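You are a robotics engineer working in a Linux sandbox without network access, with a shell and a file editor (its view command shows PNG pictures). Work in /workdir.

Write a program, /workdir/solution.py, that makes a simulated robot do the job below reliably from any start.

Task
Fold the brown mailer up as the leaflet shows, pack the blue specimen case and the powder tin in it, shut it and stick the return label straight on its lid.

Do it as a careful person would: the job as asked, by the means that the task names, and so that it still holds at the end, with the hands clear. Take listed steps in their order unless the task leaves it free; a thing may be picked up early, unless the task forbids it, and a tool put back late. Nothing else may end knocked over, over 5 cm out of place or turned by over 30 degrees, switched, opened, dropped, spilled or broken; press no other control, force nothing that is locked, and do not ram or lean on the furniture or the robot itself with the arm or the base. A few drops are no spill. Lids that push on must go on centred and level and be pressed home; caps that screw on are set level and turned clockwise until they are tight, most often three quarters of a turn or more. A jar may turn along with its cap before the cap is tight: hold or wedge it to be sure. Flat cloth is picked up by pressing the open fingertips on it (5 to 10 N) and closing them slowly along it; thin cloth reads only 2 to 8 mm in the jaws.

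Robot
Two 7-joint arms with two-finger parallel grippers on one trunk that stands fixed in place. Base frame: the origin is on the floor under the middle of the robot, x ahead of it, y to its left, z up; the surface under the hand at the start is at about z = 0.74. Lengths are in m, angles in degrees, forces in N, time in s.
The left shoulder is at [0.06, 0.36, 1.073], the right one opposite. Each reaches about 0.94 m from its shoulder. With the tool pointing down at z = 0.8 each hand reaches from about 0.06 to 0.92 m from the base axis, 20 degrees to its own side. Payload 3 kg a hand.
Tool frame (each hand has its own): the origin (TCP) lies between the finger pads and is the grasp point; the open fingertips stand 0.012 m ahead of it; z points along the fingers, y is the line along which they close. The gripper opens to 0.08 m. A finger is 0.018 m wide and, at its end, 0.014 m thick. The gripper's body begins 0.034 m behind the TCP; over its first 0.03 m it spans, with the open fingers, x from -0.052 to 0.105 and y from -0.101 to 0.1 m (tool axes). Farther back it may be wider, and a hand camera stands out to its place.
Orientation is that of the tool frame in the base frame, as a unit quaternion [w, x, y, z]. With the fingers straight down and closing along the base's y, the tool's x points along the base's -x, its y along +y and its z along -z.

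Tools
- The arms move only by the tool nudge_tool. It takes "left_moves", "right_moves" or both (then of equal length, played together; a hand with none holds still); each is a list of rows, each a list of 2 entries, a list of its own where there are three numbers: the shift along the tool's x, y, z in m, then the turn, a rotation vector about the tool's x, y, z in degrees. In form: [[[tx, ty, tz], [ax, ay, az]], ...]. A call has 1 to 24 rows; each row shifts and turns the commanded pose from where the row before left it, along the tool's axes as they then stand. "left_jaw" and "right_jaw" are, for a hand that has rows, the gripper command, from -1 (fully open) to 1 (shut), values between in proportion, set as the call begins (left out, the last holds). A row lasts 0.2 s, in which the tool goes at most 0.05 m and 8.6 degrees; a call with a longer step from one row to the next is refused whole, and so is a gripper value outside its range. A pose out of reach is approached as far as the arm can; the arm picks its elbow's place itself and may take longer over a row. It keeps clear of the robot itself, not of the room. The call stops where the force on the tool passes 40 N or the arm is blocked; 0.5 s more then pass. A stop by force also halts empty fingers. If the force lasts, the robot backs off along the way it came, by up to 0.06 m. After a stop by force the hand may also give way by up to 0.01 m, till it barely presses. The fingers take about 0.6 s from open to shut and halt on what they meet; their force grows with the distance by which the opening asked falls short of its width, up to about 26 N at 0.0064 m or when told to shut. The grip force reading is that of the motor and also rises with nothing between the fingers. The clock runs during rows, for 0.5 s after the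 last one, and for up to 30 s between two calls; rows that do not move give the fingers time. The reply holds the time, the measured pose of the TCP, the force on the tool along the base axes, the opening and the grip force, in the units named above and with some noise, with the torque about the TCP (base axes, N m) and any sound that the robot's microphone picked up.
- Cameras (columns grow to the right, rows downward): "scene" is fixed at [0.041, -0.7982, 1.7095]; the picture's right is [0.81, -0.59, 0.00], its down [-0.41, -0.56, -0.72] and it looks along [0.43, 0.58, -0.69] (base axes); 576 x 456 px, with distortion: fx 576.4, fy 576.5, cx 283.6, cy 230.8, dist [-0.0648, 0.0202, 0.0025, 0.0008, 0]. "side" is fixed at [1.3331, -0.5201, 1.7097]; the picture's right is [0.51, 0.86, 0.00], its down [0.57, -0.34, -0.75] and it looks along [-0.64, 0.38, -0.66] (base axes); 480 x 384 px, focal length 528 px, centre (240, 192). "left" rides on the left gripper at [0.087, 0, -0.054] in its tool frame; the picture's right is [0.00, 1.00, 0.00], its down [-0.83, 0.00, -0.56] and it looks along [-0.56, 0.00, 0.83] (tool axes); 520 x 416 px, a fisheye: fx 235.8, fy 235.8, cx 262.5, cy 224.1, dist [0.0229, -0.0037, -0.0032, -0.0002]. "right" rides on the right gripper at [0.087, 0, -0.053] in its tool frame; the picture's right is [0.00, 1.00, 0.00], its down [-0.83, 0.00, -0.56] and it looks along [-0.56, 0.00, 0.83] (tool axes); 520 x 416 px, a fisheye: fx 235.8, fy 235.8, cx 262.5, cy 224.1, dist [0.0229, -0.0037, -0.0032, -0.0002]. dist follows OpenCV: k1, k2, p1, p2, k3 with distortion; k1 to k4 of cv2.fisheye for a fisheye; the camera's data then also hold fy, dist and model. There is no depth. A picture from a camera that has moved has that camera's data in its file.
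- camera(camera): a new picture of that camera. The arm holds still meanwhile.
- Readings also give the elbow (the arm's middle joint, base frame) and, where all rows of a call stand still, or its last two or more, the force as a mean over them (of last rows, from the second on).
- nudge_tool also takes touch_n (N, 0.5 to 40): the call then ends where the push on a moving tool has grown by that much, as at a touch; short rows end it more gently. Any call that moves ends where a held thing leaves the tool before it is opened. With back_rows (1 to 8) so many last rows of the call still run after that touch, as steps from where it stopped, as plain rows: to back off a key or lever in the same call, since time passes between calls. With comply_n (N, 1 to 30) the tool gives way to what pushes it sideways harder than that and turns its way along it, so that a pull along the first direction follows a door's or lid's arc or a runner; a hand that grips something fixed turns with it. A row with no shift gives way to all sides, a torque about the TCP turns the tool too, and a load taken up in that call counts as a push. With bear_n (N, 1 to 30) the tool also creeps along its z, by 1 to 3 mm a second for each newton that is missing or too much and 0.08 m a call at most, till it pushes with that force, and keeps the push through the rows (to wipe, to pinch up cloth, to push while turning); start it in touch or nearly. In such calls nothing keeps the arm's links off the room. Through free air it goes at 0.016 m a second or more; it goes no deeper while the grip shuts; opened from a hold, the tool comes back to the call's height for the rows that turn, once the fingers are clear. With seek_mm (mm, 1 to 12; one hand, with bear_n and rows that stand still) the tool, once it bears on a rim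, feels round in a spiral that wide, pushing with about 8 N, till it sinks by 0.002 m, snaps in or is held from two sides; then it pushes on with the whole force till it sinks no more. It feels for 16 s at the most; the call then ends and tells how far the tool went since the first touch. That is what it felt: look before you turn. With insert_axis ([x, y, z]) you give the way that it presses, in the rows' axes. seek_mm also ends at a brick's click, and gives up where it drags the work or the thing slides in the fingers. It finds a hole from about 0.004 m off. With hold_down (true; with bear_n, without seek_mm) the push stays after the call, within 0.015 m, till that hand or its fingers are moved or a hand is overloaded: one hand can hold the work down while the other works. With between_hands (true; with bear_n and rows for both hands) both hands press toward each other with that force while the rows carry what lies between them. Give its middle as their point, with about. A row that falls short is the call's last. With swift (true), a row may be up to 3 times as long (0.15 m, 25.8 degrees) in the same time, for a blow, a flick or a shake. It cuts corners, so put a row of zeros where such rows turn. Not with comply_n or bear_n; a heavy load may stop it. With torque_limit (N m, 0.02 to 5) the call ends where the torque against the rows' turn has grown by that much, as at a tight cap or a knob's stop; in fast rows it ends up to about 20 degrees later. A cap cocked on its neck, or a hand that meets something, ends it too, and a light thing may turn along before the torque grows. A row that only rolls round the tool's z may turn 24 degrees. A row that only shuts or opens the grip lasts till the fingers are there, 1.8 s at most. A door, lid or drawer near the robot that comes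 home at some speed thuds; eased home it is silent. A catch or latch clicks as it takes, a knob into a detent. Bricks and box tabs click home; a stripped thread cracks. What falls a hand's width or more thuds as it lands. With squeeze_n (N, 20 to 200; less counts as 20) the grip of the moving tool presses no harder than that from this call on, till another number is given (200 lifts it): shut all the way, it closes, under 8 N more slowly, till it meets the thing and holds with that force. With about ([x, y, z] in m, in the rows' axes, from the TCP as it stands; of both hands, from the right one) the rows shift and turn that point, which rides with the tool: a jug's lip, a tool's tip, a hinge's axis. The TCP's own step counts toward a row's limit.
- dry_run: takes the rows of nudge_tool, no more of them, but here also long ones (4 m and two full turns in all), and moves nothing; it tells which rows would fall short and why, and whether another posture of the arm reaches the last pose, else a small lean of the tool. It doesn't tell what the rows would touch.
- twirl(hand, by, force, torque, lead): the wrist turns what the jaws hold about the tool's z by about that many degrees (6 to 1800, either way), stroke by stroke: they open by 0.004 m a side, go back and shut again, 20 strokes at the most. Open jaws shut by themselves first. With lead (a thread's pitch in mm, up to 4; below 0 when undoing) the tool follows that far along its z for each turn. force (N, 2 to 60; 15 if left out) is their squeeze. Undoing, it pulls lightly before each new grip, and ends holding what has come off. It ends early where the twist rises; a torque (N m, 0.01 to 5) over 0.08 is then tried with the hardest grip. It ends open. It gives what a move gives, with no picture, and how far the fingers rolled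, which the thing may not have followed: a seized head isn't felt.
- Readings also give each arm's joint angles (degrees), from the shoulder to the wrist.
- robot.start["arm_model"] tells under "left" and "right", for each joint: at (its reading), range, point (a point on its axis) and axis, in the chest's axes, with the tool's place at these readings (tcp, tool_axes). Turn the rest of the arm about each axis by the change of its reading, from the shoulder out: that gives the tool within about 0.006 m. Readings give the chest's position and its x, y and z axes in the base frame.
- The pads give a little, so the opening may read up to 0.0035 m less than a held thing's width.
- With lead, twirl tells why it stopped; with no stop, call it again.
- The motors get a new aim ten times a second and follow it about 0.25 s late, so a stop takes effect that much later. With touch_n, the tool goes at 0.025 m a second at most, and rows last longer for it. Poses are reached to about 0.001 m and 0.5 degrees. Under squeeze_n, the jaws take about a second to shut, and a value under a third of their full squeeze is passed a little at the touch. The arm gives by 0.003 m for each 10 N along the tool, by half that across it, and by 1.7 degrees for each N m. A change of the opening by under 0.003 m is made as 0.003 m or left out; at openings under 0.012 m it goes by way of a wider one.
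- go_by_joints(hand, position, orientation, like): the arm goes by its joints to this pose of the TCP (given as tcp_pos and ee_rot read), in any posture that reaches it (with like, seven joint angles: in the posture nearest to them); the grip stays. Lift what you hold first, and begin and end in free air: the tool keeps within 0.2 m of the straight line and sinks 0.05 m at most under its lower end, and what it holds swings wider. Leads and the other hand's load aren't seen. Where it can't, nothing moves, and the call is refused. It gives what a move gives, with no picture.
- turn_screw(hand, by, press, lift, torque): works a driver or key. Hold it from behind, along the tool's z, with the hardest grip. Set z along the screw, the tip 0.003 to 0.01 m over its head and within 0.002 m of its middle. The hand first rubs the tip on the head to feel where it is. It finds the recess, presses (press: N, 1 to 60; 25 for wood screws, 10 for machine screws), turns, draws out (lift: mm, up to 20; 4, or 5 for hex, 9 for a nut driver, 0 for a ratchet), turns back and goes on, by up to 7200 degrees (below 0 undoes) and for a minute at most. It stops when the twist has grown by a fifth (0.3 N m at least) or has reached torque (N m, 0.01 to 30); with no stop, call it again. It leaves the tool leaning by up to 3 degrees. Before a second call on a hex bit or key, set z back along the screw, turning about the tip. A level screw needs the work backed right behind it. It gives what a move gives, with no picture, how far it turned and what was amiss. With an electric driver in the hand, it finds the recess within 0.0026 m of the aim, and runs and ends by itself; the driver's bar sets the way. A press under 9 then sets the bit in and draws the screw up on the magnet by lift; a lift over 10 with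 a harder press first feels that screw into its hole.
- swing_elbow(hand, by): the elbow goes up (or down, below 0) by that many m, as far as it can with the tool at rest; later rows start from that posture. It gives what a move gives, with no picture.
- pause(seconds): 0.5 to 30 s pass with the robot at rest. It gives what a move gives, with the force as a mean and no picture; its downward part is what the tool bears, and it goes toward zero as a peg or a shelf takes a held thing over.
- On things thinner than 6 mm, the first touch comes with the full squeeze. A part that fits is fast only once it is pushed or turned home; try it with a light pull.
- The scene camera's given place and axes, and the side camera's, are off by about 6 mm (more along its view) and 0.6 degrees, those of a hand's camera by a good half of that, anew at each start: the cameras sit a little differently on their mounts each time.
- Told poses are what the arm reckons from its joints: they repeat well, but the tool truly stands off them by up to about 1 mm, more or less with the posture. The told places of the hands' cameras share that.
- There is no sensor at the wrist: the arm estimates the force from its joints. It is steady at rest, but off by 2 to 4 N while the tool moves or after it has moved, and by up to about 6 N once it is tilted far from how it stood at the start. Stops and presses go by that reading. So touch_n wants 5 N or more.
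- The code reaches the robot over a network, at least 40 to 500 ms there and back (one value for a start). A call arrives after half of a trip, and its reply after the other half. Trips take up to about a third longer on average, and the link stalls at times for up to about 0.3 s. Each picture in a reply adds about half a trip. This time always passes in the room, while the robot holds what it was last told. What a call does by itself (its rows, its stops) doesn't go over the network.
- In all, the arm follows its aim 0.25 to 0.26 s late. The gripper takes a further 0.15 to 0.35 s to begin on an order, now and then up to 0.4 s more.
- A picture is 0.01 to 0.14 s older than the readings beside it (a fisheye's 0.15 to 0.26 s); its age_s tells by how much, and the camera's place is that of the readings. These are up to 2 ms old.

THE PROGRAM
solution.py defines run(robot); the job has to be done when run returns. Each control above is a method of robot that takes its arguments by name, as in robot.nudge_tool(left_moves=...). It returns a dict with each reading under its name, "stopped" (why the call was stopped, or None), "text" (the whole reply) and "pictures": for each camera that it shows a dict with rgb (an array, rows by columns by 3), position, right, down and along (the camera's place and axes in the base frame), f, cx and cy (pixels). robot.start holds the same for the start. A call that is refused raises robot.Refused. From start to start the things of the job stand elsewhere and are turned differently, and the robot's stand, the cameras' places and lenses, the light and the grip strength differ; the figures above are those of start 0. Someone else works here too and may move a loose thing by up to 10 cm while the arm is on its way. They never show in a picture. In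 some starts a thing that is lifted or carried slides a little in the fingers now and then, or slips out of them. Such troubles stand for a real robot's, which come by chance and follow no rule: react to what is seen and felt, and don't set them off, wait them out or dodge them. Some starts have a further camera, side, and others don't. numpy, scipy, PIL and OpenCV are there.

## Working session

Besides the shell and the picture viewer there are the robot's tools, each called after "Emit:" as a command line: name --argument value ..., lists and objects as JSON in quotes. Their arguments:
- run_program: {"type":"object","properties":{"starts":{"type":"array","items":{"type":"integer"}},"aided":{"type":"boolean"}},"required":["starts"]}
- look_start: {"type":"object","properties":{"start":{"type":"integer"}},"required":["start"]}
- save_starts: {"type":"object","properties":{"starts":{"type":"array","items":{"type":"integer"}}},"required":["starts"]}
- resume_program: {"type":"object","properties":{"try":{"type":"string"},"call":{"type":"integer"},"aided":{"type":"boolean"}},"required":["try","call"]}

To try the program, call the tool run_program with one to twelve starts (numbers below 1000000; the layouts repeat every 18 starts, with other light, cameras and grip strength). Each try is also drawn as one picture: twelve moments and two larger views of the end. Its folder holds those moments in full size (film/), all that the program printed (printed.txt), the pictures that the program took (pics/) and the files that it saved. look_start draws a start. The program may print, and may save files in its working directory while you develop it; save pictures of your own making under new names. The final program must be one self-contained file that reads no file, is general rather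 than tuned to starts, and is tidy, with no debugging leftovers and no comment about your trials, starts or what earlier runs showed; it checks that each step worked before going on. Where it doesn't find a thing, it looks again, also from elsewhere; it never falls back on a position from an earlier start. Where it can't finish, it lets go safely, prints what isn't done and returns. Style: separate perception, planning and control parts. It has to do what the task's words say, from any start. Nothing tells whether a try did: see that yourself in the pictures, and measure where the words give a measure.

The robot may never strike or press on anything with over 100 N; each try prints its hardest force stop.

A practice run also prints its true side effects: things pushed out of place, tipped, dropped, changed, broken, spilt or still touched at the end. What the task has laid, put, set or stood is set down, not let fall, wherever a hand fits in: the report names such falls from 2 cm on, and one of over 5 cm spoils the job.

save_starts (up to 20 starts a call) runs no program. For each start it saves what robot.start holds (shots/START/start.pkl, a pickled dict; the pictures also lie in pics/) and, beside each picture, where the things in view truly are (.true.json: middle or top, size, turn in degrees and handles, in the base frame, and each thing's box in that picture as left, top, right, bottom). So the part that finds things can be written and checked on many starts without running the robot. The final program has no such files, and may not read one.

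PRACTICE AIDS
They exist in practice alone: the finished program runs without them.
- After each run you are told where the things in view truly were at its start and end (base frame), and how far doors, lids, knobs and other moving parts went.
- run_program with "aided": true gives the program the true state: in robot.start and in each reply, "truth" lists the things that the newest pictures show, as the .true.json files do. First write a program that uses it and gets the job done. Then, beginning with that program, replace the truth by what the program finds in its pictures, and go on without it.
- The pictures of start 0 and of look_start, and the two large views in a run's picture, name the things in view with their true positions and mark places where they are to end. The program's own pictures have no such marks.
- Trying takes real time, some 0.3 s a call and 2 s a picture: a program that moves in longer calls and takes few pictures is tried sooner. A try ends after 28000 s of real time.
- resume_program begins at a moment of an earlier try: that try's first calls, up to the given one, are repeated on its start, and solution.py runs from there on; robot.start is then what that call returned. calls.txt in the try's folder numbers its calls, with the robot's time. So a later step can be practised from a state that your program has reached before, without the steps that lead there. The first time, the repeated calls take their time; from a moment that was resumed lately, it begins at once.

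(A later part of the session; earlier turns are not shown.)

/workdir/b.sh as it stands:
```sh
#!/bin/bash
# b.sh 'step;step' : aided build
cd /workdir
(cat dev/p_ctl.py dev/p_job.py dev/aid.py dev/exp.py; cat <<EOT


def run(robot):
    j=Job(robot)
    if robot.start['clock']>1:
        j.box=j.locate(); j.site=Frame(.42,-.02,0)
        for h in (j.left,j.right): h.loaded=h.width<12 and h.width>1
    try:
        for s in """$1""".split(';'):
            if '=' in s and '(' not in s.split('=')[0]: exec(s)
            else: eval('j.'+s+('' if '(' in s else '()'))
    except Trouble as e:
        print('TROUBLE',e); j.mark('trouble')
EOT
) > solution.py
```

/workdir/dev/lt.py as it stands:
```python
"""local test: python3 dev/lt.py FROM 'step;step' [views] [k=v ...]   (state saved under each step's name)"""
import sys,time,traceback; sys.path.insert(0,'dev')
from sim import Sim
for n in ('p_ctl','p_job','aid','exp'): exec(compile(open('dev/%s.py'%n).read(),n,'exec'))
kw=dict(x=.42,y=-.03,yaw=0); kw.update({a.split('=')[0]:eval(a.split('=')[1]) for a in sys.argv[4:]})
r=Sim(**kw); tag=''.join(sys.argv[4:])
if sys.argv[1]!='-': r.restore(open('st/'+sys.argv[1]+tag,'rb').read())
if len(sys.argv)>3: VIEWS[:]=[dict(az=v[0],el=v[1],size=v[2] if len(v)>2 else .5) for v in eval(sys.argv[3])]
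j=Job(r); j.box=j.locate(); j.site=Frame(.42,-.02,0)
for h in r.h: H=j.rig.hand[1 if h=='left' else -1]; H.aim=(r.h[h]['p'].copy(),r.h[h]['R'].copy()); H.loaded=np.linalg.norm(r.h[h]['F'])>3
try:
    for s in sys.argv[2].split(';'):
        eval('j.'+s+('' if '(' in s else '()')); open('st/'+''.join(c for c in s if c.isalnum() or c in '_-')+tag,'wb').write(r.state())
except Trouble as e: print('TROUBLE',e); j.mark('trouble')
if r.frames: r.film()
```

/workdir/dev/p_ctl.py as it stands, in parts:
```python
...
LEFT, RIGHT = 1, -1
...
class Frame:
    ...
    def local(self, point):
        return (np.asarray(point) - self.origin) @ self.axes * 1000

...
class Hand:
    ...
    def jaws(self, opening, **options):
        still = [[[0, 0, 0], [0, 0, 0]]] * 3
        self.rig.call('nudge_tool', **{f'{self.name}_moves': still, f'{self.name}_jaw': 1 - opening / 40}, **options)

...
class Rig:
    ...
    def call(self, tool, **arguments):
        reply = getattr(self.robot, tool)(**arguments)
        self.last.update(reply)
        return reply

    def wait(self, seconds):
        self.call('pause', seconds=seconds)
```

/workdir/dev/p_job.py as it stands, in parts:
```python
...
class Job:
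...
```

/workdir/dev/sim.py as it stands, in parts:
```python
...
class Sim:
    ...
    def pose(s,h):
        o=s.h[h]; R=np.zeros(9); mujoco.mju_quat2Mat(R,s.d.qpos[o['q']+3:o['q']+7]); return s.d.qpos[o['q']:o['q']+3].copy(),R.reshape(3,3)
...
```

```bash
cd /workdir; cat dev/sim.py; cat runs/028_start0/printed.txt | tail -30; ls runs/028_start0
```

```text
"""Local stand-in for the robot: my own rough model of mailer and hands."""
import os,warnings; os.environ['MUJOCO_GL']='disable'
import numpy as np, mujoco, cv2, copy, pickle
from scipy.spatial.transform import Rotation as Rot
def mir(P,su=1,sv=1): return [(su*u,sv*v) for u,v in P]
EAR=[(55.5,85),(113.5,85),(111.5,108),(99,132),(60,132),(55.5,128)]
WING=[(118,76.8),(120,88),(126,100),(136,112),(149,123),(161,131),(191,131),(208,76.8)]
PAN={'base':(None,None,None,[(-51.5,-88.3),(51.5,-88.3),(51.5,88.3),(-51.5,88.3)],0),
 'front wall':('base',(-51.5,0),(0,1),[(-51.5,-85),(-114.3,-85),(-114.3,85),(-51.5,85)],170),
 'back wall':('base',(51.5,0),(0,-1),[(51.5,-85),(114.3,-85),(114.3,85),(51.5,85)],170),
 'lid':('back wall',(114.3,0),(0,-1),[(114.3,-77.5),(214.3,-77.5),(214.3,77.5),(114.3,77.5)],155),
 'tuck flap':('lid',(214.3,0),(0,-1),[(214.3,-71),(255,-71),(268,-58),(268,58),(255,71),(214.3,71)],142)}
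for n,s in (('left',1),('right',-1)):
    PAN[n+' front ear']=('front wall',(-84,85*s),(s,0),mir(EAR,-1,s),58)
    PAN[n+' back ear']=('back wall',(84,85*s),(s,0),mir(EAR,1,s),58)
    PAN[n+' lid wing']=('lid',(163,76.8*s),(s,0),mir(WING,1,s),90)
    PAN[n+' outer wall']=('base',(0,88.3*s),(s,0),mir([(-53,88.3),(53,88.3),(53,151.4),(-53,151.4)],1,s),106)
    PAN[n+' wall top']=(n+' outer wall',(0,151.4*s),(s,0),mir([(-49,151.4),(49,151.4),(49,158.1),(-49,158.1)],1,s),98)
    PAN[n+' inner wall']=(n+' wall top',(0,158.1*s),(s,0),mir([(-49,158.1),(49,158.1),(46.5,219.2),(-46.5,219.2)],1,s),98)
def f(*a): return ' '.join('%.6g'%x for x in a)
DOWN=np.array([[-1.,0,0],[0,1,0],[0,0,-1]])
class Refused(Exception): pass
class Sim:
    Refused=Refused
    def __init__(s,x=.535,y=-.007,yaw=-3,keep=.53,k=.16,gam=.5,edge=.365,mu=.65,mut=.45,feeder=(.574,-.346,4),case=(.519,.277,-102),tin=(.634,.325),log=True,seed=0,noise=.0004):
        s.keep=keep; s.log=log; s.rng=np.random.default_rng(seed); s.noise=noise; s.edge=edge
        A='';
        def body(n):
            nonlocal A
            par,piv,ax,P,L=PAN[n]; P=np.array(P)/1e3
            A+=f'<mesh name="{n}" vertex="{f(*[c for u,v in P for z in (-.0015,.0015) for c in (u,v,z)])}"/>'
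            if par is None: t=f'<body name="{n}" pos="{f(x,y,.7415)}" euler="0 0 {yaw}"><freejoint/>'
            else:
                kk=k*(L/170)**gam
                t=f'<body name="{n}"><joint name="{n}" pos="{f(piv[0]/1e3,piv[1]/1e3,0)}" axis="{f(*ax,0)}" stiffness="{kk}" damping="{kk*.04}" frictionloss="{kk*.022}" armature="2e-5" range="-70 175" solreflimit=".004 1" solimplimit=".99 .999 .001"/>'
            t+=f'<geom name="{n}" type="mesh" mesh="{n}" density="170" friction="{mut}" rgba=".75 .58 .36 1"/>'
            if 'inner' in n: t+=f'<site name="{n}" pos="{f(0,.2192*np.sign(P[0,1]),0)}"/>'
            if par is None: t+=''.join(f'<site name="slot {m}" pos="{f(0,.0816*q,.0019)}"/>' for m,q in (('left',1),('right',-1)))
            return t+''.join(body(c) for c in PAN if PAN[c][0]==n)+'</body>'
        B=body('base'); H=''; E=''; U=''
        def box(n,a,b,c,col='.9 .9 .9 1',ex=''): return f'<geom name="{n}" type="box" pos="{f(*[(p[0]+p[1])/2e3 for p in (a,b,c)])}" size="{f(*[abs(p[0]-p[1])/2e3 for p in (a,b,c)])}" rgba="{col}" {ex}/>'
        def hull(n,secs):
            nonlocal A
            A+=f'<mesh name="{n}" vertex="{f(*[c/1e3 for z,x0,x1,y0,y1 in secs for xx in (x0,x1) for yy in (y0,y1) for c in (xx,yy,z)])}"/>'
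        hull('hb',[(-34,-19,19,-100,100),(-50,-26,26,-102,102),(-100,-31,31,-100,100),(-110,-31,31,-45,45)])
        hull('f1',[(12.2,-8,8,2,13),(11.2,-9,9,2,14),(-36,-10.5,10.5,3,26)]); hull('f-1',[(12.2,-8,8,-2,-13),(11.2,-9,9,-2,-14),(-36,-10.5,10.5,-3,-26)])
        for h,col in (('left','.6 .8 1 1'),('right','1 .7 .7 1')):
            ex='mass="0" friction=".4"'
            H+=f'<body name="{h}" gravcomp="1"><inertial pos="0 0 0" mass="3" diaginertia=".02 .02 .02"/>'+''.join(f'<joint name="{h}{i}" type="slide" axis="{a}" damping="250"/>' for i,a in enumerate(('1 0 0','0 1 0','0 0 1')))+f'<joint name="{h}r" type="ball" damping="1.6"/>'
            H+=f'<geom name="{h} body" type="mesh" mesh="hb" rgba="{col}" {ex}/>'+box(h+' block',(-53,-25),(-17,17),(-45,-83),'.2 .2 .2 1',ex)+box(h+' cam',(80,114),(-15,15),(-50,-83),'.3 .3 .3 1',ex)+box(h+' bracket',(25,90),(-12,12),(-68,-83),'.3 .3 .3 1',ex)
            H+=f'<geom name="{h} link7" type="cylinder" size=".045 .04" pos="0 0 -.15" rgba="{col}" {ex}/><geom name="{h} link6" type="cylinder" size=".055 .06" pos="0 0 -.25" rgba="{col}" {ex}/>'
            for q in (1,-1):
                H+=f'<body name="{h} f{q}" gravcomp="1"><joint name="{h} f{q}" type="slide" axis="0 {q} 0" range="0 .04" damping="60" armature=".2"/><geom name="{h} finger{q}" type="mesh" mesh="f{q}" mass=".05" friction="{mu}" rgba=".35 .35 .4 1"/>'+''.join(f'<geom name="{h} finger{q}#{a}{c}" type="sphere" size=".002" pos="{a*.007} {q*.002} {.002+c*.008}" mass="0" friction="{mu}" rgba=".3 .3 .3 1"/>' for a in (-1,0,1) for c in (-1,0,1))+'</body>'
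            H+='</body>'; E+=f'<joint joint1="{h} f1" joint2="{h} f-1" solref=".004 1" solimp=".99 .999 .001"/><connect name="tab {h}" site1="{h} inner wall" site2="slot {h}" active="false" solref=".01 1"/>'
            U+=f'<exclude body1="{h} f1" body2="{h} f-1"/><exclude body1="{h} outer wall" body2="{h} inner wall"/>'
        xml=f'''<mujoco><option timestep=".001" integrator="implicitfast" cone="elliptic" impratio="10" noslip_iterations="3"><flag multiccd="enable"/></option>
<default><geom solref=".004 1" solimp=".98 .998 .0005"/></default><asset>{A}</asset><worldbody>
{box('table',(edge*1e3,1300),(-900,900),(700,740),'.85 .85 .7 1',f'friction="{mut}"')}
<geom name="feeder" type="box" size=".06 .059 .0375" pos="{f(feeder[0],feeder[1],.7775)}" euler="0 0 {feeder[2]}" rgba=".25 .25 .3 1"/>
<geom name="leaflet" type="box" size=".002 .21 .15" pos=".885 -.02 .876" euler="0 25 0" rgba="1 1 1 1"/>
<body name="blue specimen case" pos="{f(case[0],case[1],.749)}" euler="0 0 {case[2]}"><freejoint/><geom name="case" type="box" size=".038 .024 .009" mass=".04" friction=".45" rgba=".1 .3 .9 1"/></body>
<body name="powder tin" pos="{f(tin[0],tin[1],.749)}"><freejoint/><geom name="tin" type="cylinder" size=".0245 .009" mass=".04" friction=".45" rgba=".6 .6 .6 1"/></body>
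{B}{H}</worldbody><equality>{E}</equality><contact>{U}</contact></mujoco>'''
        s.m=m=mujoco.MjModel.from_xml_string(xml); s.d=d=mujoco.MjData(m)
        s.J=[n for n in PAN if n!='base']; s.qa=np.array([m.joint(n).qposadr[0] for n in s.J])
        s.h={}
        for h,p in (('left',(.5916,.3554,1.0518)),('right',(.516,-.1548,1.0747))):
            j=m.joint(h+'0'); o=dict(q=j.qposadr[0],v=j.dofadr[0],p=np.array(p),R=DOWN.copy(),w=.08,wc=.08,F=np.zeros(3),hold=None,sq=26.)
            d.qpos[o['q']:o['q']+3]=p; d.qpos[o['q']+3:o['q']+7]=[0,0,1,0]; d.qpos[o['q']+7:o['q']+9]=.04; s.h[h]=o
        s.gn=[m.geom(i).name for i in range(m.ngeom)]; s.hits={}; s.frames=[]; s.calls=0; s.sound=''
        mujoco.mj_forward(m,d); s.start=s.reply(None)
    def state(s): return pickle.dumps((s.d.qpos.copy(),s.d.qvel.copy(),s.m.qpos_spring.copy(),s.d.eq_active.copy(),s.h,s.d.time))
    def restore(s,b):
        s.d.qpos[:],s.d.qvel[:],s.m.qpos_spring[:],s.d.eq_active[:],s.h,s.d.time=pickle.loads(b); mujoco.mj_forward(s.m,s.d); s.start=s.reply(None)
    def pose(s,h):
        o=s.h[h]; R=np.zeros(9); mujoco.mju_quat2Mat(R,s.d.qpos[o['q']+3:o['q']+7]); return s.d.qpos[o['q']:o['q']+3].copy(),R.reshape(3,3)
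    def tick(s,vel={}):
        m,d=s.m,s.d; dt=.004
        for h,o in s.h.items():
            v,w=vel.get(h,(np.zeros(3),np.zeros(3)))
            if o['hold'] is not None and h not in vel:
                ax,n=o['hold']; v=ax*np.clip((n+o['F']@ax)*.002,-.01,.01)
            o['p']=o['p']+v*dt
            if w.any():
                q=np.zeros(4); a=np.linalg.norm(w); mujoco.mju_axisAngle2Quat(q,w/a,a*dt); Q=np.zeros(9); mujoco.mju_quat2Mat(Q,q); o['R']=Q.reshape(3,3)@o['R']
            p,R=s.pose(h); e=o['p']-p; z=R[:,2]; F=6600*e-3300*z*(z@e); D=R.T@o['R']; r=.5*np.array([D[2,1]-D[1,2],D[0,2]-D[2,0],D[1,0]-D[0,1]])
            d.qfrc_applied[o['v']:o['v']+3]=F+250*v; d.qfrc_applied[o['v']+3:o['v']+6]=34*r+1.6*(R.T@w)
            o['F']=.8*o['F']+.2*d.qfrc_constraint[o['v']:o['v']+3]
            o['wc']+=np.clip(o['w']-o['wc'],-.13*dt,.13*dt)
            d.qfrc_applied[o['v']+6:o['v']+8]=np.clip((o['wc']-d.qpos[o['q']+7]-d.qpos[o['q']+8])*4000,-o['sq'],26)
        q=d.qpos[s.qa]; r=m.qpos_spring[s.qa]
        m.qpos_spring[s.qa]=np.minimum(np.maximum(r,np.minimum(q-.227,np.where(q>0,s.keep*q,9))),q+.4)
        mujoco.mj_step(m,d,4)
    def watch(s):
        m,d=s.m,s.d; F=np.zeros(6); acc={}
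        for i in range(d.ncon):
            a,b=sorted((s.gn[d.contact.geom1[i]].split('#')[0],s.gn[d.contact.geom2[i]].split('#')[0]))
            if any(k in a+b for k in ('body','block','cam','bracket','link','finger','feeder','leaflet')):
                mujoco.mj_contactForce(m,d,i,F); k=(a+'~'+b).replace('finger-1','f').replace('finger1','f'); acc[k]=acc.get(k,0)+F[0]
        for k,v in acc.items(): s.hits[k]=max(s.hits.get(k,0),v)
        for h in s.h:
            e=m.equality('tab '+h).id
            if not d.eq_active[e] and np.linalg.norm(d.site(h+' inner wall').xpos-d.site('slot '+h).xpos)<.002: d.eq_active[e]=1; s.sound='a click'
    def idle(s,t):
        for i in range(int(t/.02)):
            for j in range(5): s.tick()
            s.watch()
    def nudge_tool(s,left_moves=None,right_moves=None,left_jaw=None,right_jaw=None,touch_n=None,bear_n=None,hold_down=False,insert_axis=None,squeeze_n=None,**kw):
        assert not kw,kw
        mv={h:r for h,r in (('left',left_moves),('right',right_moves)) if r}; stop=None; n=len(list(mv.values())[0]); assert n<=24
        for h,j in (('left',left_jaw),('right',right_jaw)):
            if h in mv:
                s.h[h]['hold']=None
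                if j is not None: s.h[h]['w']=.04*(1-j) if j<1 else -.01
                if squeeze_n: s.h[h]['sq']=min(26,squeeze_n)
        F0={h:s.h[h]['F'].copy() for h in mv}; goal={h:(s.h[h]['p'].copy(),s.h[h]['R'].copy()) for h in mv}
        for i in range(n):
            vel={}; T=.2
            for h in mv:
                t,r=np.array(mv[h][i][0],float),np.array(mv[h][i][1],float)
                if np.linalg.norm(t)>.05 or (np.linalg.norm(r)>8.6 and (r[0] or r[1] or abs(r[2])>24)): raise Refused('long row')
                if touch_n: T=max(T,np.ceil(np.linalg.norm(t)/.025/.02)*.02)
                vel[h]=(s.h[h]['R']@t,s.h[h]['R']@np.radians(r))
            for k in range(int(round(T/.02))):
                V={h:(v/T,w/T) for h,(v,w) in vel.items()}
                if bear_n:
                    for h in mv:
                        o=s.h[h]; ax=o['R']@np.array(insert_axis if insert_axis is not None else (0,0,1.)); miss=bear_n+o['F']@ax
                        V[h]=(V[h][0]+ax*np.clip(miss*.002,-.03,.03),V[h][1])
                for j in range(5): s.tick(V)
                s.watch()
                for h,o in s.h.items():
                    if np.linalg.norm(o['F'])>40: stop=f'stopped in row {i+1} ({h} hand): the force on the tool passed its limit at {np.linalg.norm(o["F"]):.0f} N'
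                    elif touch_n and h in mv and np.linalg.norm(o['F']-F0[h])>touch_n: stop=f'stopped in row {i+1} ({h} hand): the force on the tool changed by as much as was asked'
                if stop: break
            if stop:
                for h in mv: s.h[h]['p'],s.h[h]['R']=s.pose(h)
                break
        if hold_down and not stop:
            for h in mv: o=s.h[h]; o['hold']=(o['R']@np.array(insert_axis if insert_axis is not None else (0,0,1.)),bear_n)
        s.idle(.5); return s.reply(stop)
    def pause(s,seconds): s.idle(min(seconds,1)); return s.reply(None)
    def camera(s,camera): r=s.reply(None); r['pictures']={camera:None}; return r
    def truth(s):
        d=s.d; T=[]
        for n,name in (('base','brown mailer'),('blue specimen case',)*2,('powder tin',)*2):
            b=d.body(n); R=b.xmat.reshape(3,3); T.append(dict(name=name,centre=b.xpos.round(4).tolist(),yaw=round(np.degrees(np.arctan2(-R[1,1],-R[0,1])),1) if n=='base' else round(np.degrees(np.arctan2(R[1,0],R[0,0]))),tilt=round(np.degrees(np.arccos(min(1,R[2,2]))),1)))
        for n,q in zip(s.J,s.qa):
            b=d.body(n); R=b.xmat.reshape(3,3); T.append(dict(name='brown mailer '+n,now=round(np.degrees(d.qpos[q]),1),pivot=d.joint(n).xanchor.tolist(),axis=d.joint(n).xaxis.tolist()))
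        return T
    def reply(s,stop):
        r=dict(stopped=stop,text=s.sound,clock=s.d.time,pictures={},truth=s.truth()); s.sound=''; s.calls+=1
        for h,o in s.h.items():
            p,R=s.pose(h); r[h+'_tcp_pos']=p.tolist(); r[h+'_ee_rot']=s.d.qpos[o['q']+3:o['q']+7].tolist(); r[h+'_ft_force']=o['F'].round(1).tolist()
            r[h+'_gripper_width']=round(float(s.d.qpos[o['q']+7]+s.d.qpos[o['q']+8]),4); r[h+'_grasp_force']=-s.d.qfrc_applied[o['v']+6]
        return r
    def gap(s):
        a=[i for i,n in enumerate(s.gn) if '#' not in n and n.startswith('left') and not n[5:] in [k[5:] for k in PAN]]; b=[i for i,n in enumerate(s.gn) if '#' not in n and n.startswith('right') and not n[6:] in [k[6:] for k in PAN]]
        return min(mujoco.mj_geomDistance(s.m,s.d,i,j,.3,None) or 1 for i in a for j in b)
    def report(s,tag=''):
        T=s.truth(); short=lambda k:''.join(w[0] for w in k.split()[2:])
        print('%-10s t%.0f'%(tag,s.d.time),np.round(T[0]['centre'],3),T[0]['yaw'],'tilt',T[0]['tilt'],' '.join('%s=%.0f'%(short(t['name']),t['now']) for t in T[3:] if abs(t['now'])>2.5),'gap%.0f'%(s.gap()*1e3))
        if s.hits: print('      ',', '.join('%s %.1f'%(k.replace('left','L').replace('right','R'),v) for k,v in s.hits.items() if v>.05))
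        s.hits={}
    def hulls(s):
        from scipy.spatial import ConvexHull
        m=s.m; s.H=[]
        for i in range(m.ngeom):
            z=m.geom_size[i]; t=m.geom_type[i]
            if t==7: k=m.geom_dataid[i]; V=m.mesh_vert[m.mesh_vertadr[k]:m.mesh_vertadr[k]+m.mesh_vertnum[k]].astype(float)
            elif t in (6,2): z=z if t==6 else z[0]; V=np.array([[x,y,w] for x in (-1,1) for y in (-1,1) for w in (-1,1)])*z
            elif t==6: V=np.array([[x,y,w] for x in (-1,1) for y in (-1,1) for w in (-1,1)])*z
            else: V=np.array([[z[0]*np.cos(a),z[0]*np.sin(a),w*z[1]] for a in np.arange(12)*np.pi/6 for w in (-1,1)])
            c=ConvexHull(V); s.H.append((V,c.simplices,c.equations[:,:3]))
    def shot(s,tag='',az=-130,el=25,size=.5,at=None,W=320,H=260,hide=('leaflet',)):
        m,d=s.m,s.d; at=d.body('base').xpos+[.02,0,.07] if at is None else np.array(at); a,e=np.radians([az,el])
        n=np.array([np.cos(a)*np.cos(e),np.sin(a)*np.cos(e),np.sin(e)]); r=np.cross([0,0,1],n); r/=np.linalg.norm(r); u=np.cross(n,r)
        if not hasattr(s,'H'): s.hulls()
        Z=np.full((H,W),-9.); g=np.full((H,W),-1); im=np.full((H,W,3),.3); A=np.array([r*W/size,-u*W/size,n]); jj,ii=np.meshgrid(np.arange(W),np.arange(H)); L=np.array([-.4,-.3,.85])
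        for i,(V,T,N) in enumerate(s.H):
            if '#' in s.gn[i] or s.gn[i] in hide or (s.gn[i]=='feeder' and el<15): continue
            R=d.geom_xmat[i].reshape(3,3); P=(V@R.T+d.geom_xpos[i]-at)@A.T+[W/2,H/2,0]; N=N@R.T
            for t,nn in zip(T,N):
                if nn@n<1e-3: continue
                Q=P[t]; k=np.zeros((H,W),np.uint8); cv2.fillConvexPoly(k,np.round(Q[:,:2]*16).astype(np.int32),1,8,4); k=k>0
                try: c=np.linalg.solve(np.c_[Q[:,:2],np.ones(3)],Q[:,2])
                except Exception: continue
                z=np.clip(c[0]*jj[k]+c[1]*ii[k]+c[2],Q[:,2].min(),Q[:,2].max()); w=z>Z[k]; y,x=ii[k][w],jj[k][w]
                Z[y,x]=z[w]; g[y,x]=i; im[y,x]=m.geom_rgba[i,:3]*(.62+.38*(nn@L))
        ed=(g!=np.roll(g,1,0))|(g!=np.roll(g,1,1)); im[ed]*=.45; im=(im*255).clip(0,255).astype(np.uint8)
        cv2.putText(im,tag,(3,12),0,.45,(255,60,60),1); s.frames.append(im)
    def film(s,path='v/a.png',cols=4):
        F=s.frames; F=F+[F[0]*0]*(-len(F)%cols); cv2.imwrite(path,np.vstack([np.hstack(F[i:i+cols]) for i in range(0,len(F),cols)])[:,:,::-1])
rolled   t208 [0.43, -0.019, 0.751] 0.3 tilt 6 lfe=86 fw=75 low=6 lbe=69 bw=74 rfe=86 F [-1  1 12] [ 0 -2  2] w 2.9 0.0
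under    t212 [0.429, -0.019, 0.742] 0.3 tilt 0 riw=8 lfe=86 fw=75 rwt=9 row=15 lbe=69 rfe=86 rbe=67 bw=74 F [-2  3 15] [ 3 -4  2] w 2.9 0.0
arc      t214 [0.429, -0.019, 0.742] 0.3 tilt 0 riw=7 lfe=86 rwt=8 fw=75 rfe=86 row=62 rbe=76 lbe=69 F [ 0  4 15] [ 1 -4  1] w 2.9 0.0
low      t217 [0.429, -0.019, 0.742] 0.3 tilt 0 rwt=3 lfe=86 row=42 fw=76 rfe=86 rbe=67 lbe=69 bw=68 F [ 0  3 14] [ 3 -2  2] w 2.9 0.0
60       t219 [0.429, -0.019, 0.742] 0.3 tilt 0 lfe=86 row=60 rfe=86 fw=76 rbe=74 lbe=69 F [ 0  3 15] [ 1 -3  1] w 2.9 0.0
up       t223 [0.429, -0.019, 0.742] 0.3 tilt 0 rfe=89 row=89 lfe=86 fw=76 rbe=89 lbe=69 F [ 0  2 15] [ 1 -3  3] w 2.9 0.0
back     t226 [0.429, -0.02, 0.742] 0.3 tilt 0 lfe=86 fw=76 lbe=69 bw=66 rfe=86 row=46 F [ 0  3 14] [ 0 -4  1] w 2.9 0.0
ready    t230 [0.429, -0.02, 0.742] 0.3 tilt 0 lfe=86 fw=76 lbe=69 row=46 bw=66 rfe=86 F [ 0  2 15] [ 2 -2  3] w 2.9 55.1
half     t233 [0.429, -0.02, 0.742] 0.3 tilt 0 rwt=8 lfe=86 riw=6 row=91 fw=76 rfe=94 rbe=92 lbe=69 F [ 0  3 14] [ 2 -4  3] w 2.9 54.9
over     t235 [0.43, -0.019, 0.741] 0.7 tilt 0 rwt=34 riw=12 lfe=86 row=98 rfe=127 fw=75 rbe=108 bw=66 lbe=69 F [ 0  4 14] [ 1 -3  4] w 2.9 55.1
55       t238 [0.429, -0.019, 0.741] 0.7 tilt 0 rwt=56 riw=34 row=90 lfe=86 rfe=90 rbe=90 fw=91 lbe=69 bw=65 F [-3  4 14] [ 2 -1  5] w 2.9 55.1
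42       t240 [0.429, -0.019, 0.741] 0.7 tilt 0 riw=63 rwt=58 row=89 rfe=89 lfe=86 rbe=89 fw=91 bw=65 lbe=69 F [-2  2 14] [1 1 5] w 2.9 55.4
28       t242 [0.429, -0.019, 0.741] 0.7 tilt 0 riw=79 row=87 rwt=65 rfe=89 lfe=86 rbe=88 fw=91 lbe=69 bw=65 F [-4  2 14] [-1  2  3] w 2.9 42.6
18       t244 [0.429, -0.019, 0.742] 0.3 tilt 0 riw=96 row=89 rfe=89 rwt=66 lfe=86 rbe=89 fw=91 lbe=69 bw=65 F [-3  2 14] [-1  3  1] w 2.9 27.8
10       t246 [0.429, -0.02, 0.742] -0.0 tilt 0 riw=106 row=90 rfe=89 rwt=65 lfe=86 rbe=89 fw=91 lbe=69 bw=65 F [ 0 -1 12] [0 6 0] w 2.9 18.7
pinch    t248 [0.43, -0.02, 0.742] 0.3 tilt 0 riw=119 row=90 rfe=90 rwt=61 lfe=86 rbe=90 fw=91 lbe=69 bw=65 F [ 0  0 11] [0 2 1] w 2.9 9.1
calls.txt
film
film.png
pics
printed.txt
solution.py
```

View /workdir/runs/028_start0/film.png

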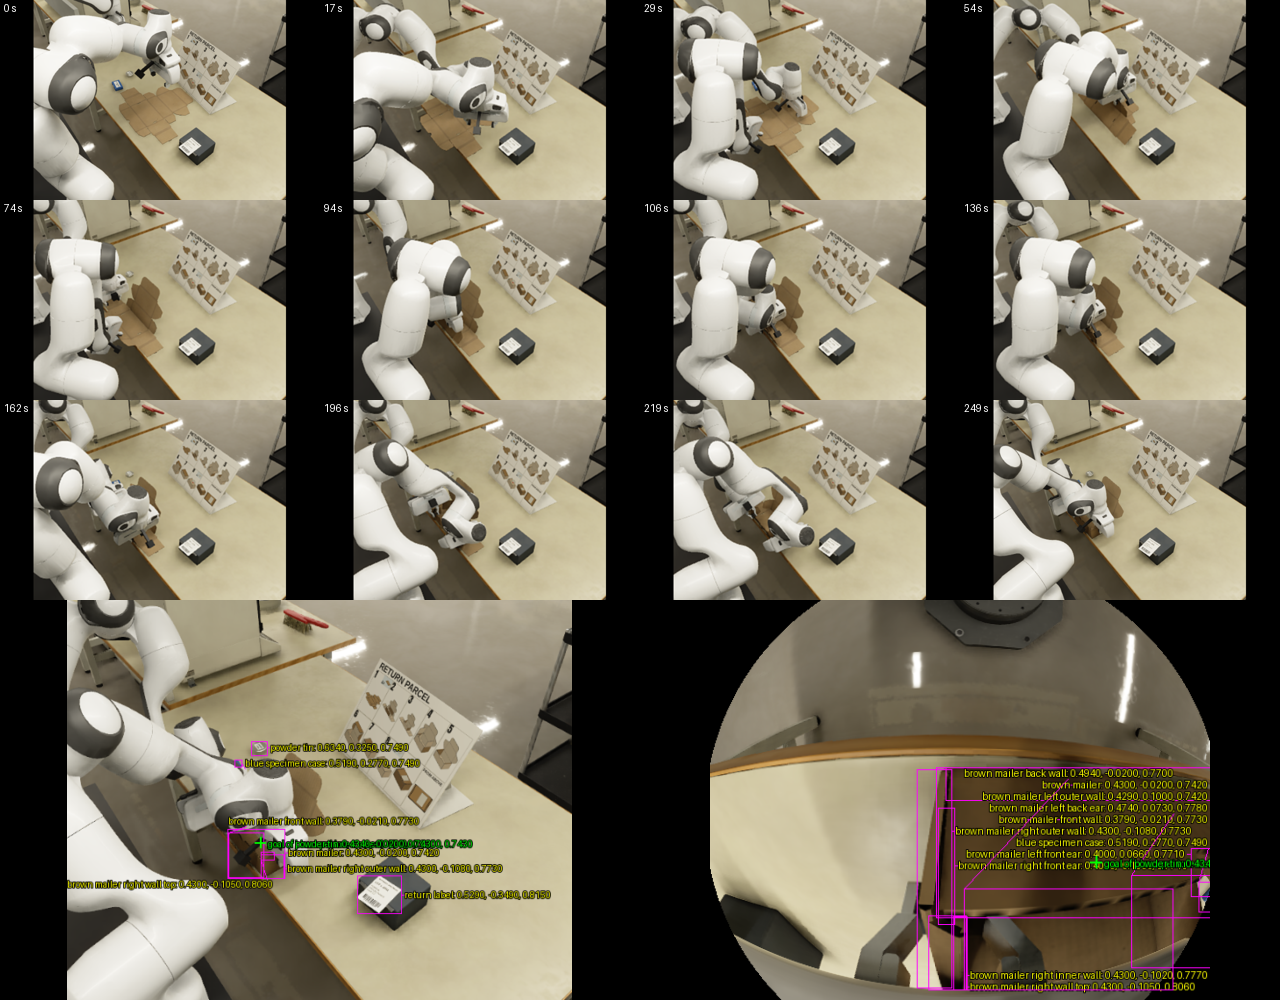

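```bash
cd /workdir; tail -32 runs/028_start0/calls.txt | cut -c1-150
cat > dev/exp.py <<'EOF'
def _t1(self,side=-1):
    box=self.box; hand,free=self.rig.hand[side],self.rig.hand[-side]
    self.mark('begin')
    still=[[[0,0,0],[0,0,0]]]*20
    def say(r): print('   ',r['stopped'],r['text'][-200:] if 'click' in r['text'] else '',np.round(box.local(hand.pose[0]),1))
    for F in (10,20,30,30):
        r=self.rig.call('nudge_tool',**{hand.name+'_moves':still},bear_n=F); self.mark('bear%d'%F); say(r)
    for o in (12,0):
        r=self.rig.call('nudge_tool',**{hand.name+'_moves':still[:5],hand.name+'_jaw':1-o/40}); self.mark('jaw%d'%o); say(r)
        r=self.rig.call('nudge_tool',**{hand.name+'_moves':still},bear_n=30); self.mark('bear'); say(r)
    free.jaws(40); self.mark('loose'); self.rig.wait(10); self.mark('10s')
    hand.jaws(18); self.mark('18'); self.rig.wait(10); self.mark('10s')
    hand.jaws(28); self.mark('28'); self.rig.wait(10); self.mark('10s')
Job.t1=_t1
EOF
./b.sh "t1"
```

```text
121 211.9 s camera
122 214.3 s nudge_tool
123 214.7 s camera
124 216.6 s nudge_tool
125 217.0 s camera
126 218.8 s nudge_tool
127 219.1 s camera
128 220.9 s nudge_tool
129 222.7 s pause
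130 223.0 s camera
131 225.6 s nudge_tool
132 225.9 s camera
133 229.2 s nudge_tool
134 230.4 s nudge_tool
135 230.7 s camera
136 233.1 s nudge_tool
137 233.4 s camera
138 235.2 s nudge_tool
139 235.5 s camera
140 236.9 s nudge_tool
141 238.1 s nudge_tool
142 238.5 s camera
143 239.8 s nudge_tool
144 240.2 s camera
145 242.1 s nudge_tool
146 242.4 s camera
147 244.1 s nudge_tool
148 244.4 s camera
149 246.1 s nudge_tool
150 246.4 s camera
151 248.4 s nudge_tool
152 248.7 s camera
```

Emit:
resume_program --try "028_start0" --call 148 --aided true

```text
start 0: the program ran to its end; ended at 325 s after 30 calls; force stops 0; side effects: parcel right inner is still touched; parcel right roll is still touched; picture: runs/029_start0/film.png
truly, at the start (base frame, m): brown mailer middle [0.535, -0.007, 0.741], turned -93.0 degrees; blue specimen case middle [0.519, 0.277, 0.749], turned -102.0 degrees; brown mailer inside top [0.539, -0.007, 0.743], turned -93.0 degrees; powder tin middle [0.634, 0.325, 0.749], turned -96.0 degrees; return label middle [0.531, -0.348, 0.816], turned -86.0 degrees; brown mailer right wall top middle [0.526, -0.162, 0.741], turned to -0.0 degrees (shut 90.0, open 0.0); brown mailer right outer wall middle [0.528, -0.127, 0.741], turned to -0.0 degrees (shut 90.0, open 0.0); brown mailer right inner wall middle [0.524, -0.196, 0.741], turned to -0.0 degrees (shut 90.0, open 0.0); brown mailer right front ear middle [0.447, -0.11, 0.741], turned to -0.0 degrees (shut 90.0, open 0.0); brown mailer right back ear middle [0.61, -0.119, 0.741], turned to 0.0 degrees (shut 90.0, open 0.0); label feeder middle [0.574, -0.346, 0.777], turned -86.0 degrees; brown mailer left inner wall middle [0.545, 0.181, 0.741], turned to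 -0.0 degrees (shut 90.0, open 0.0); brown mailer front wall middle [0.452, -0.002, 0.741], turned to 0.0 degrees (shut 90.0, open 0.0); brown mailer back wall middle [0.618, -0.012, 0.741], turned to -0.0 degrees (shut 90.0, open 0.0); brown mailer left wall top middle [0.543, 0.147, 0.741], turned to -0.0 degrees (shut 90.0, open 0.0); brown mailer right lid wing middle [0.693, -0.116, 0.741], turned to 0.0 degrees (shut 90.0, open 0.0)
truly, at the end (base frame, m): brown mailer middle [0.431, -0.023, 0.741], turned -90.0 degrees; blue specimen case middle [0.519, 0.277, 0.749], turned -102.0 degrees; brown mailer inside top [0.435, -0.023, 0.743], turned -90.0 degrees; powder tin middle [0.634, 0.325, 0.749], turned -96.0 degrees; return label middle [0.529, -0.349, 0.815], turned -79.0 degrees; brown mailer right inner wall middle [0.431, -0.096, 0.779], turned to 103.1 degrees (shut 90.0, open 0.0); brown mailer right outer wall middle [0.431, -0.111, 0.773], turned to 89.1 degrees (shut 90.0, open 0.0); brown mailer right front ear middle [0.396, -0.108, 0.775], turned to 89.2 degrees (shut 90.0, open 0.0); brown mailer right wall top middle [0.431, -0.109, 0.806], turned to 58.9 degrees (shut 90.0, open 0.0); brown mailer left front ear middle [0.395, 0.064, 0.775], turned to 85.4 degrees (shut 90.0, open 0.0); brown mailer front wall middle [0.373, -0.023, 0.772], turned to 78.9 degrees (shut 90.0, open 0.0); brown mailer left outer wall middle [0.43, 0.097, 0.742], turned to 0.1 degrees (shut 90.0, open 0.0); brown mailer left back ear middle [0.475, 0.071, 0.778], turned to 68.6 degrees (shut 90.0, open 0.0); brown mailer back wall middle [0.495, -0.022, 0.77], turned to 66.1 degrees (shut 90.0, open 0.0); brown mailer left wall top middle [0.43, 0.132, 0.742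], turned to -0.1 degrees (shut 90.0, open 0.0); brown mailer right lid wing middle [0.528, -0.122, 0.845], turned to 0.1 degrees (shut 90.0, open 0.0)
truly, parts that move: brown mailer right wall top turns from 90 (shut) to 0 (open) degrees: -0 at the start, -0 to 68.9 on the way, 58.9 at the end; brown mailer right outer wall turns from 90 (shut) to 0 (open) degrees: -0 at the start, -0 to 97.6 on the way, 89.1 at the end; brown mailer right inner wall turns from 90 (shut) to 0 (open) degrees: -0 at the start, -0 to 114.4 on the way, 103.1 at the end; brown mailer right front ear turns from 90 (shut) to 0 (open) degrees: -0 at the start, -0 to 128.2 on the way, 89.2 at the end; brown mailer right back ear turns from 90 (shut) to 0 (open) degrees: 0 at the start, 0 to 107.9 on the way, 89.1 at the end; brown mailer left inner wall turns from 90 (shut) to 0 (open) degrees: -0 at the start, -0 to 0.1 on the way, 0.1 at the end; brown mailer front wall turns from 90 (shut) to 0 (open) degrees: 0 at the start, 0 to 91.2 on the way, 78.9 at the end; brown mailer back wall turns from 90 (shut) to 0 (open) degrees: -0 at the start, -0 to 73.7 on the way, 66.1 at the end
begin    t244 [0.429, -0.019, 0.741] 0.3 tilt 0 riw=96 row=89 rfe=89 rwt=66 lfe=86 rbe=89 fw=91 lbe=69 bw=65 F [-3  1 14] [0 3 1] w 2.9 27.8
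bear10   t250 [0.429, -0.02, 0.741] 0.3 tilt 0 row=89 riw=98 rfe=89 rwt=66 lfe=86 rbe=89 fw=91 lbe=69 bw=65 F [-3  1 13] [-3  2 10] w 2.9 27.8
    None  [ -4.4 -82.4  34.7]
bear20   t256 [0.429, -0.02, 0.741] 0.3 tilt 0 row=89 riw=95 rfe=89 rwt=68 lfe=86 rbe=89 fw=91 lbe=69 bw=65 F [-3  0 11] [-3  1 19] w 2.9 27.8
    None  [ -4.2 -82.3  34.4]
bear30   t261 [0.429, -0.02, 0.741] 0.3 tilt 0 row=89 riw=94 rfe=89 rwt=69 lfe=86 rbe=89 fw=91 lbe=69 bw=65 F [-1  0 11] [-4  1 30] w 2.9 28.1
    None  [ -4.  -82.2  34.3]
bear30   t266 [0.429, -0.02, 0.741] 0.3 tilt 0 row=89 riw=94 rfe=89 rwt=69 lfe=86 rbe=89 fw=91 lbe=69 bw=66 F [-1 -1  9] [-5  1 31] w 2.9 28.1
    None  [ -3.9 -82.2  34.3]
jaw12    t269 [0.43, -0.02, 0.741] 0.3 tilt 0 riw=103 row=89 rfe=89 rwt=66 lfe=86 rbe=89 fw=91 lbe=69 bw=66 F [-1  0 11] [-6  1 30] w 2.9 17.4
    None  [ -3.9 -82.7  34.3]
bear     t274 [0.43, -0.02, 0.741] 0.3 tilt 0 riw=106 row=89 rfe=89 rwt=64 lfe=86 rbe=89 fw=91 lbe=69 bw=66 F [-1  0 10] [-5 -1 31] w 2.9 16.9
    None  [ -3.9 -82.8  34.6]
jaw0     t277 [0.43, -0.02, 0.741] 0.3 tilt 0 riw=112 row=90 rfe=90 rwt=64 lfe=86 rbe=90 fw=91 lbe=69 bw=66 F [-1  0 10] [-5 -5 31] w 2.9 11.7
    None  [ -3.6 -85.1  34.7]
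bear     t282 [0.43, -0.019, 0.741] 0.3 tilt 0 riw=114 row=90 rfe=90 rwt=63 lfe=86 rbe=90 fw=91 lbe=69 bw=66 F [-1  1 10] [-2 -4 31] w 2.9 11.4
    None  [ -3.5 -85.2  34.7]
loose    t285 [0.43, -0.019, 0.741] 0.7 tilt 0 row=90 riw=114 rfe=90 rwt=63 lfe=86 rbe=90 fw=91 lbe=69 bw=66 F [-2  2  3] [-3 -4 28] w 39.8 11.2
10s      t297 [0.43, -0.019, 0.741] 0.3 tilt 0 row=90 riw=114 rfe=90 rwt=63 lfe=86 rbe=90 fw=91 lbe=69 bw=66 F [-2  2  3] [-5 -5 31] w 39.8 10.7
18       t300 [0.431, -0.022, 0.741] 0.3 tilt 0 riw=110 row=90 rfe=89 rwt=57 lfe=85 rbe=89 fw=81 lbe=69 bw=66 F [-2  1  1] [-1  0  2] w 39.8 18.7
10s      t311 [0.431, -0.022, 0.741] 0.3 tilt 0 riw=110 row=90 rfe=89 rwt=57 lfe=85 rbe=89 fw=81 lbe=69 bw=66 F [-2  1  1] [-1  0  2] w 39.8 18.7
28       t313 [0.431, -0.023, 0.741] 0.3 tilt 0 riw=103 row=89 rfe=89 rwt=59 lfe=85 rbe=89 fw=79 lbe=69 bw=66 F [-2  1  1] [-1  0  3] w 39.8 27.8
10s      t324 [0.431, -0.023, 0.741] 0.3 tilt 0 riw=103 row=89 rfe=89 rwt=59 lfe=85 rbe=89 fw=79 lbe=69 bw=66 F [-2  1  1] [-1  0  3] w 39.8 27.8
```

```bash
cd /workdir
: > dev/exp.py; time python3 dev/lt.py hold_front1356053 "ears(-1,150)" "[(-110,35,.45)]"; cp st/ears-1 st/ears-1.bak; ls st
```

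```text
before     t115 [ 0.423 -0.019  0.742] -88.7 tilt 0.1 fw=90 bw=73 lfe=78 lbe=62 gap142
       front wall~L f 52.0
90         t117 [ 0.424 -0.018  0.742] -88.1 tilt 0.1 fw=90 bw=73 lfe=78 lbe=62 rfe=87 gap104
       front wall~L f 52.0, R f~R front ear 1.8
150        t120 [ 0.422 -0.02   0.742] -89.3 tilt 0.2 fw=90 bw=73 lfe=78 lbe=62 rfe=147 gap82
       front wall~L f 52.0, R f~R front ear 3.2
front ear  t123 [ 0.423 -0.019  0.742] -88.8 tilt 0.1 fw=90 bw=73 lfe=78 lbe=62 rfe=79 gap183
       front wall~L f 52.0, R f~R front ear 3.2
behind     t125 [ 0.423 -0.019  0.742] -88.7 tilt 0.1 fw=90 bw=73 lfe=78 lbe=62 rfe=79 gap145
       front wall~L f 52.0
60         t127 [ 0.423 -0.019  0.742] -88.7 tilt 0.1 fw=90 bw=78 lfe=78 lbe=62 rfe=79 rbe=56 gap119
       front wall~L f 52.0, R back ear~R f 1.3
top        t130 [ 0.429 -0.01   0.742] -82.6 tilt 0.1 fw=90 bw=76 lfe=78 lbe=62 rfe=84 rbe=120 gap75
       front wall~L f 53.1, R back ear~R f 3.3, R body~R lid wing 3.4, R body~R front ear 17.7
back ear   t133 [ 0.423 -0.018  0.742] -87.9 tilt 0.1 fw=90 bw=73 lfe=78 lbe=62 rfe=79 rbe=66 gap182
       front wall~L f 52.4, R body~R front ear 28.6, R back ear~R f 3.0, R body~R lid wing 2.4
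back_wall
back_wallx=.535yaw=-3
cap
ears-1
ears-1.bak
ears-1150
ears1
front_wall
front_wallx=.535yaw=-3
hold_front-1
hold_front1
hold_front1356053
let_go-1
lift_side-1
part
roll_side-1
take_front_wall
take_front_wallx=.535yaw=-3
real	0m8.134s
user	0m8.193s
sys	0m0.072s
```

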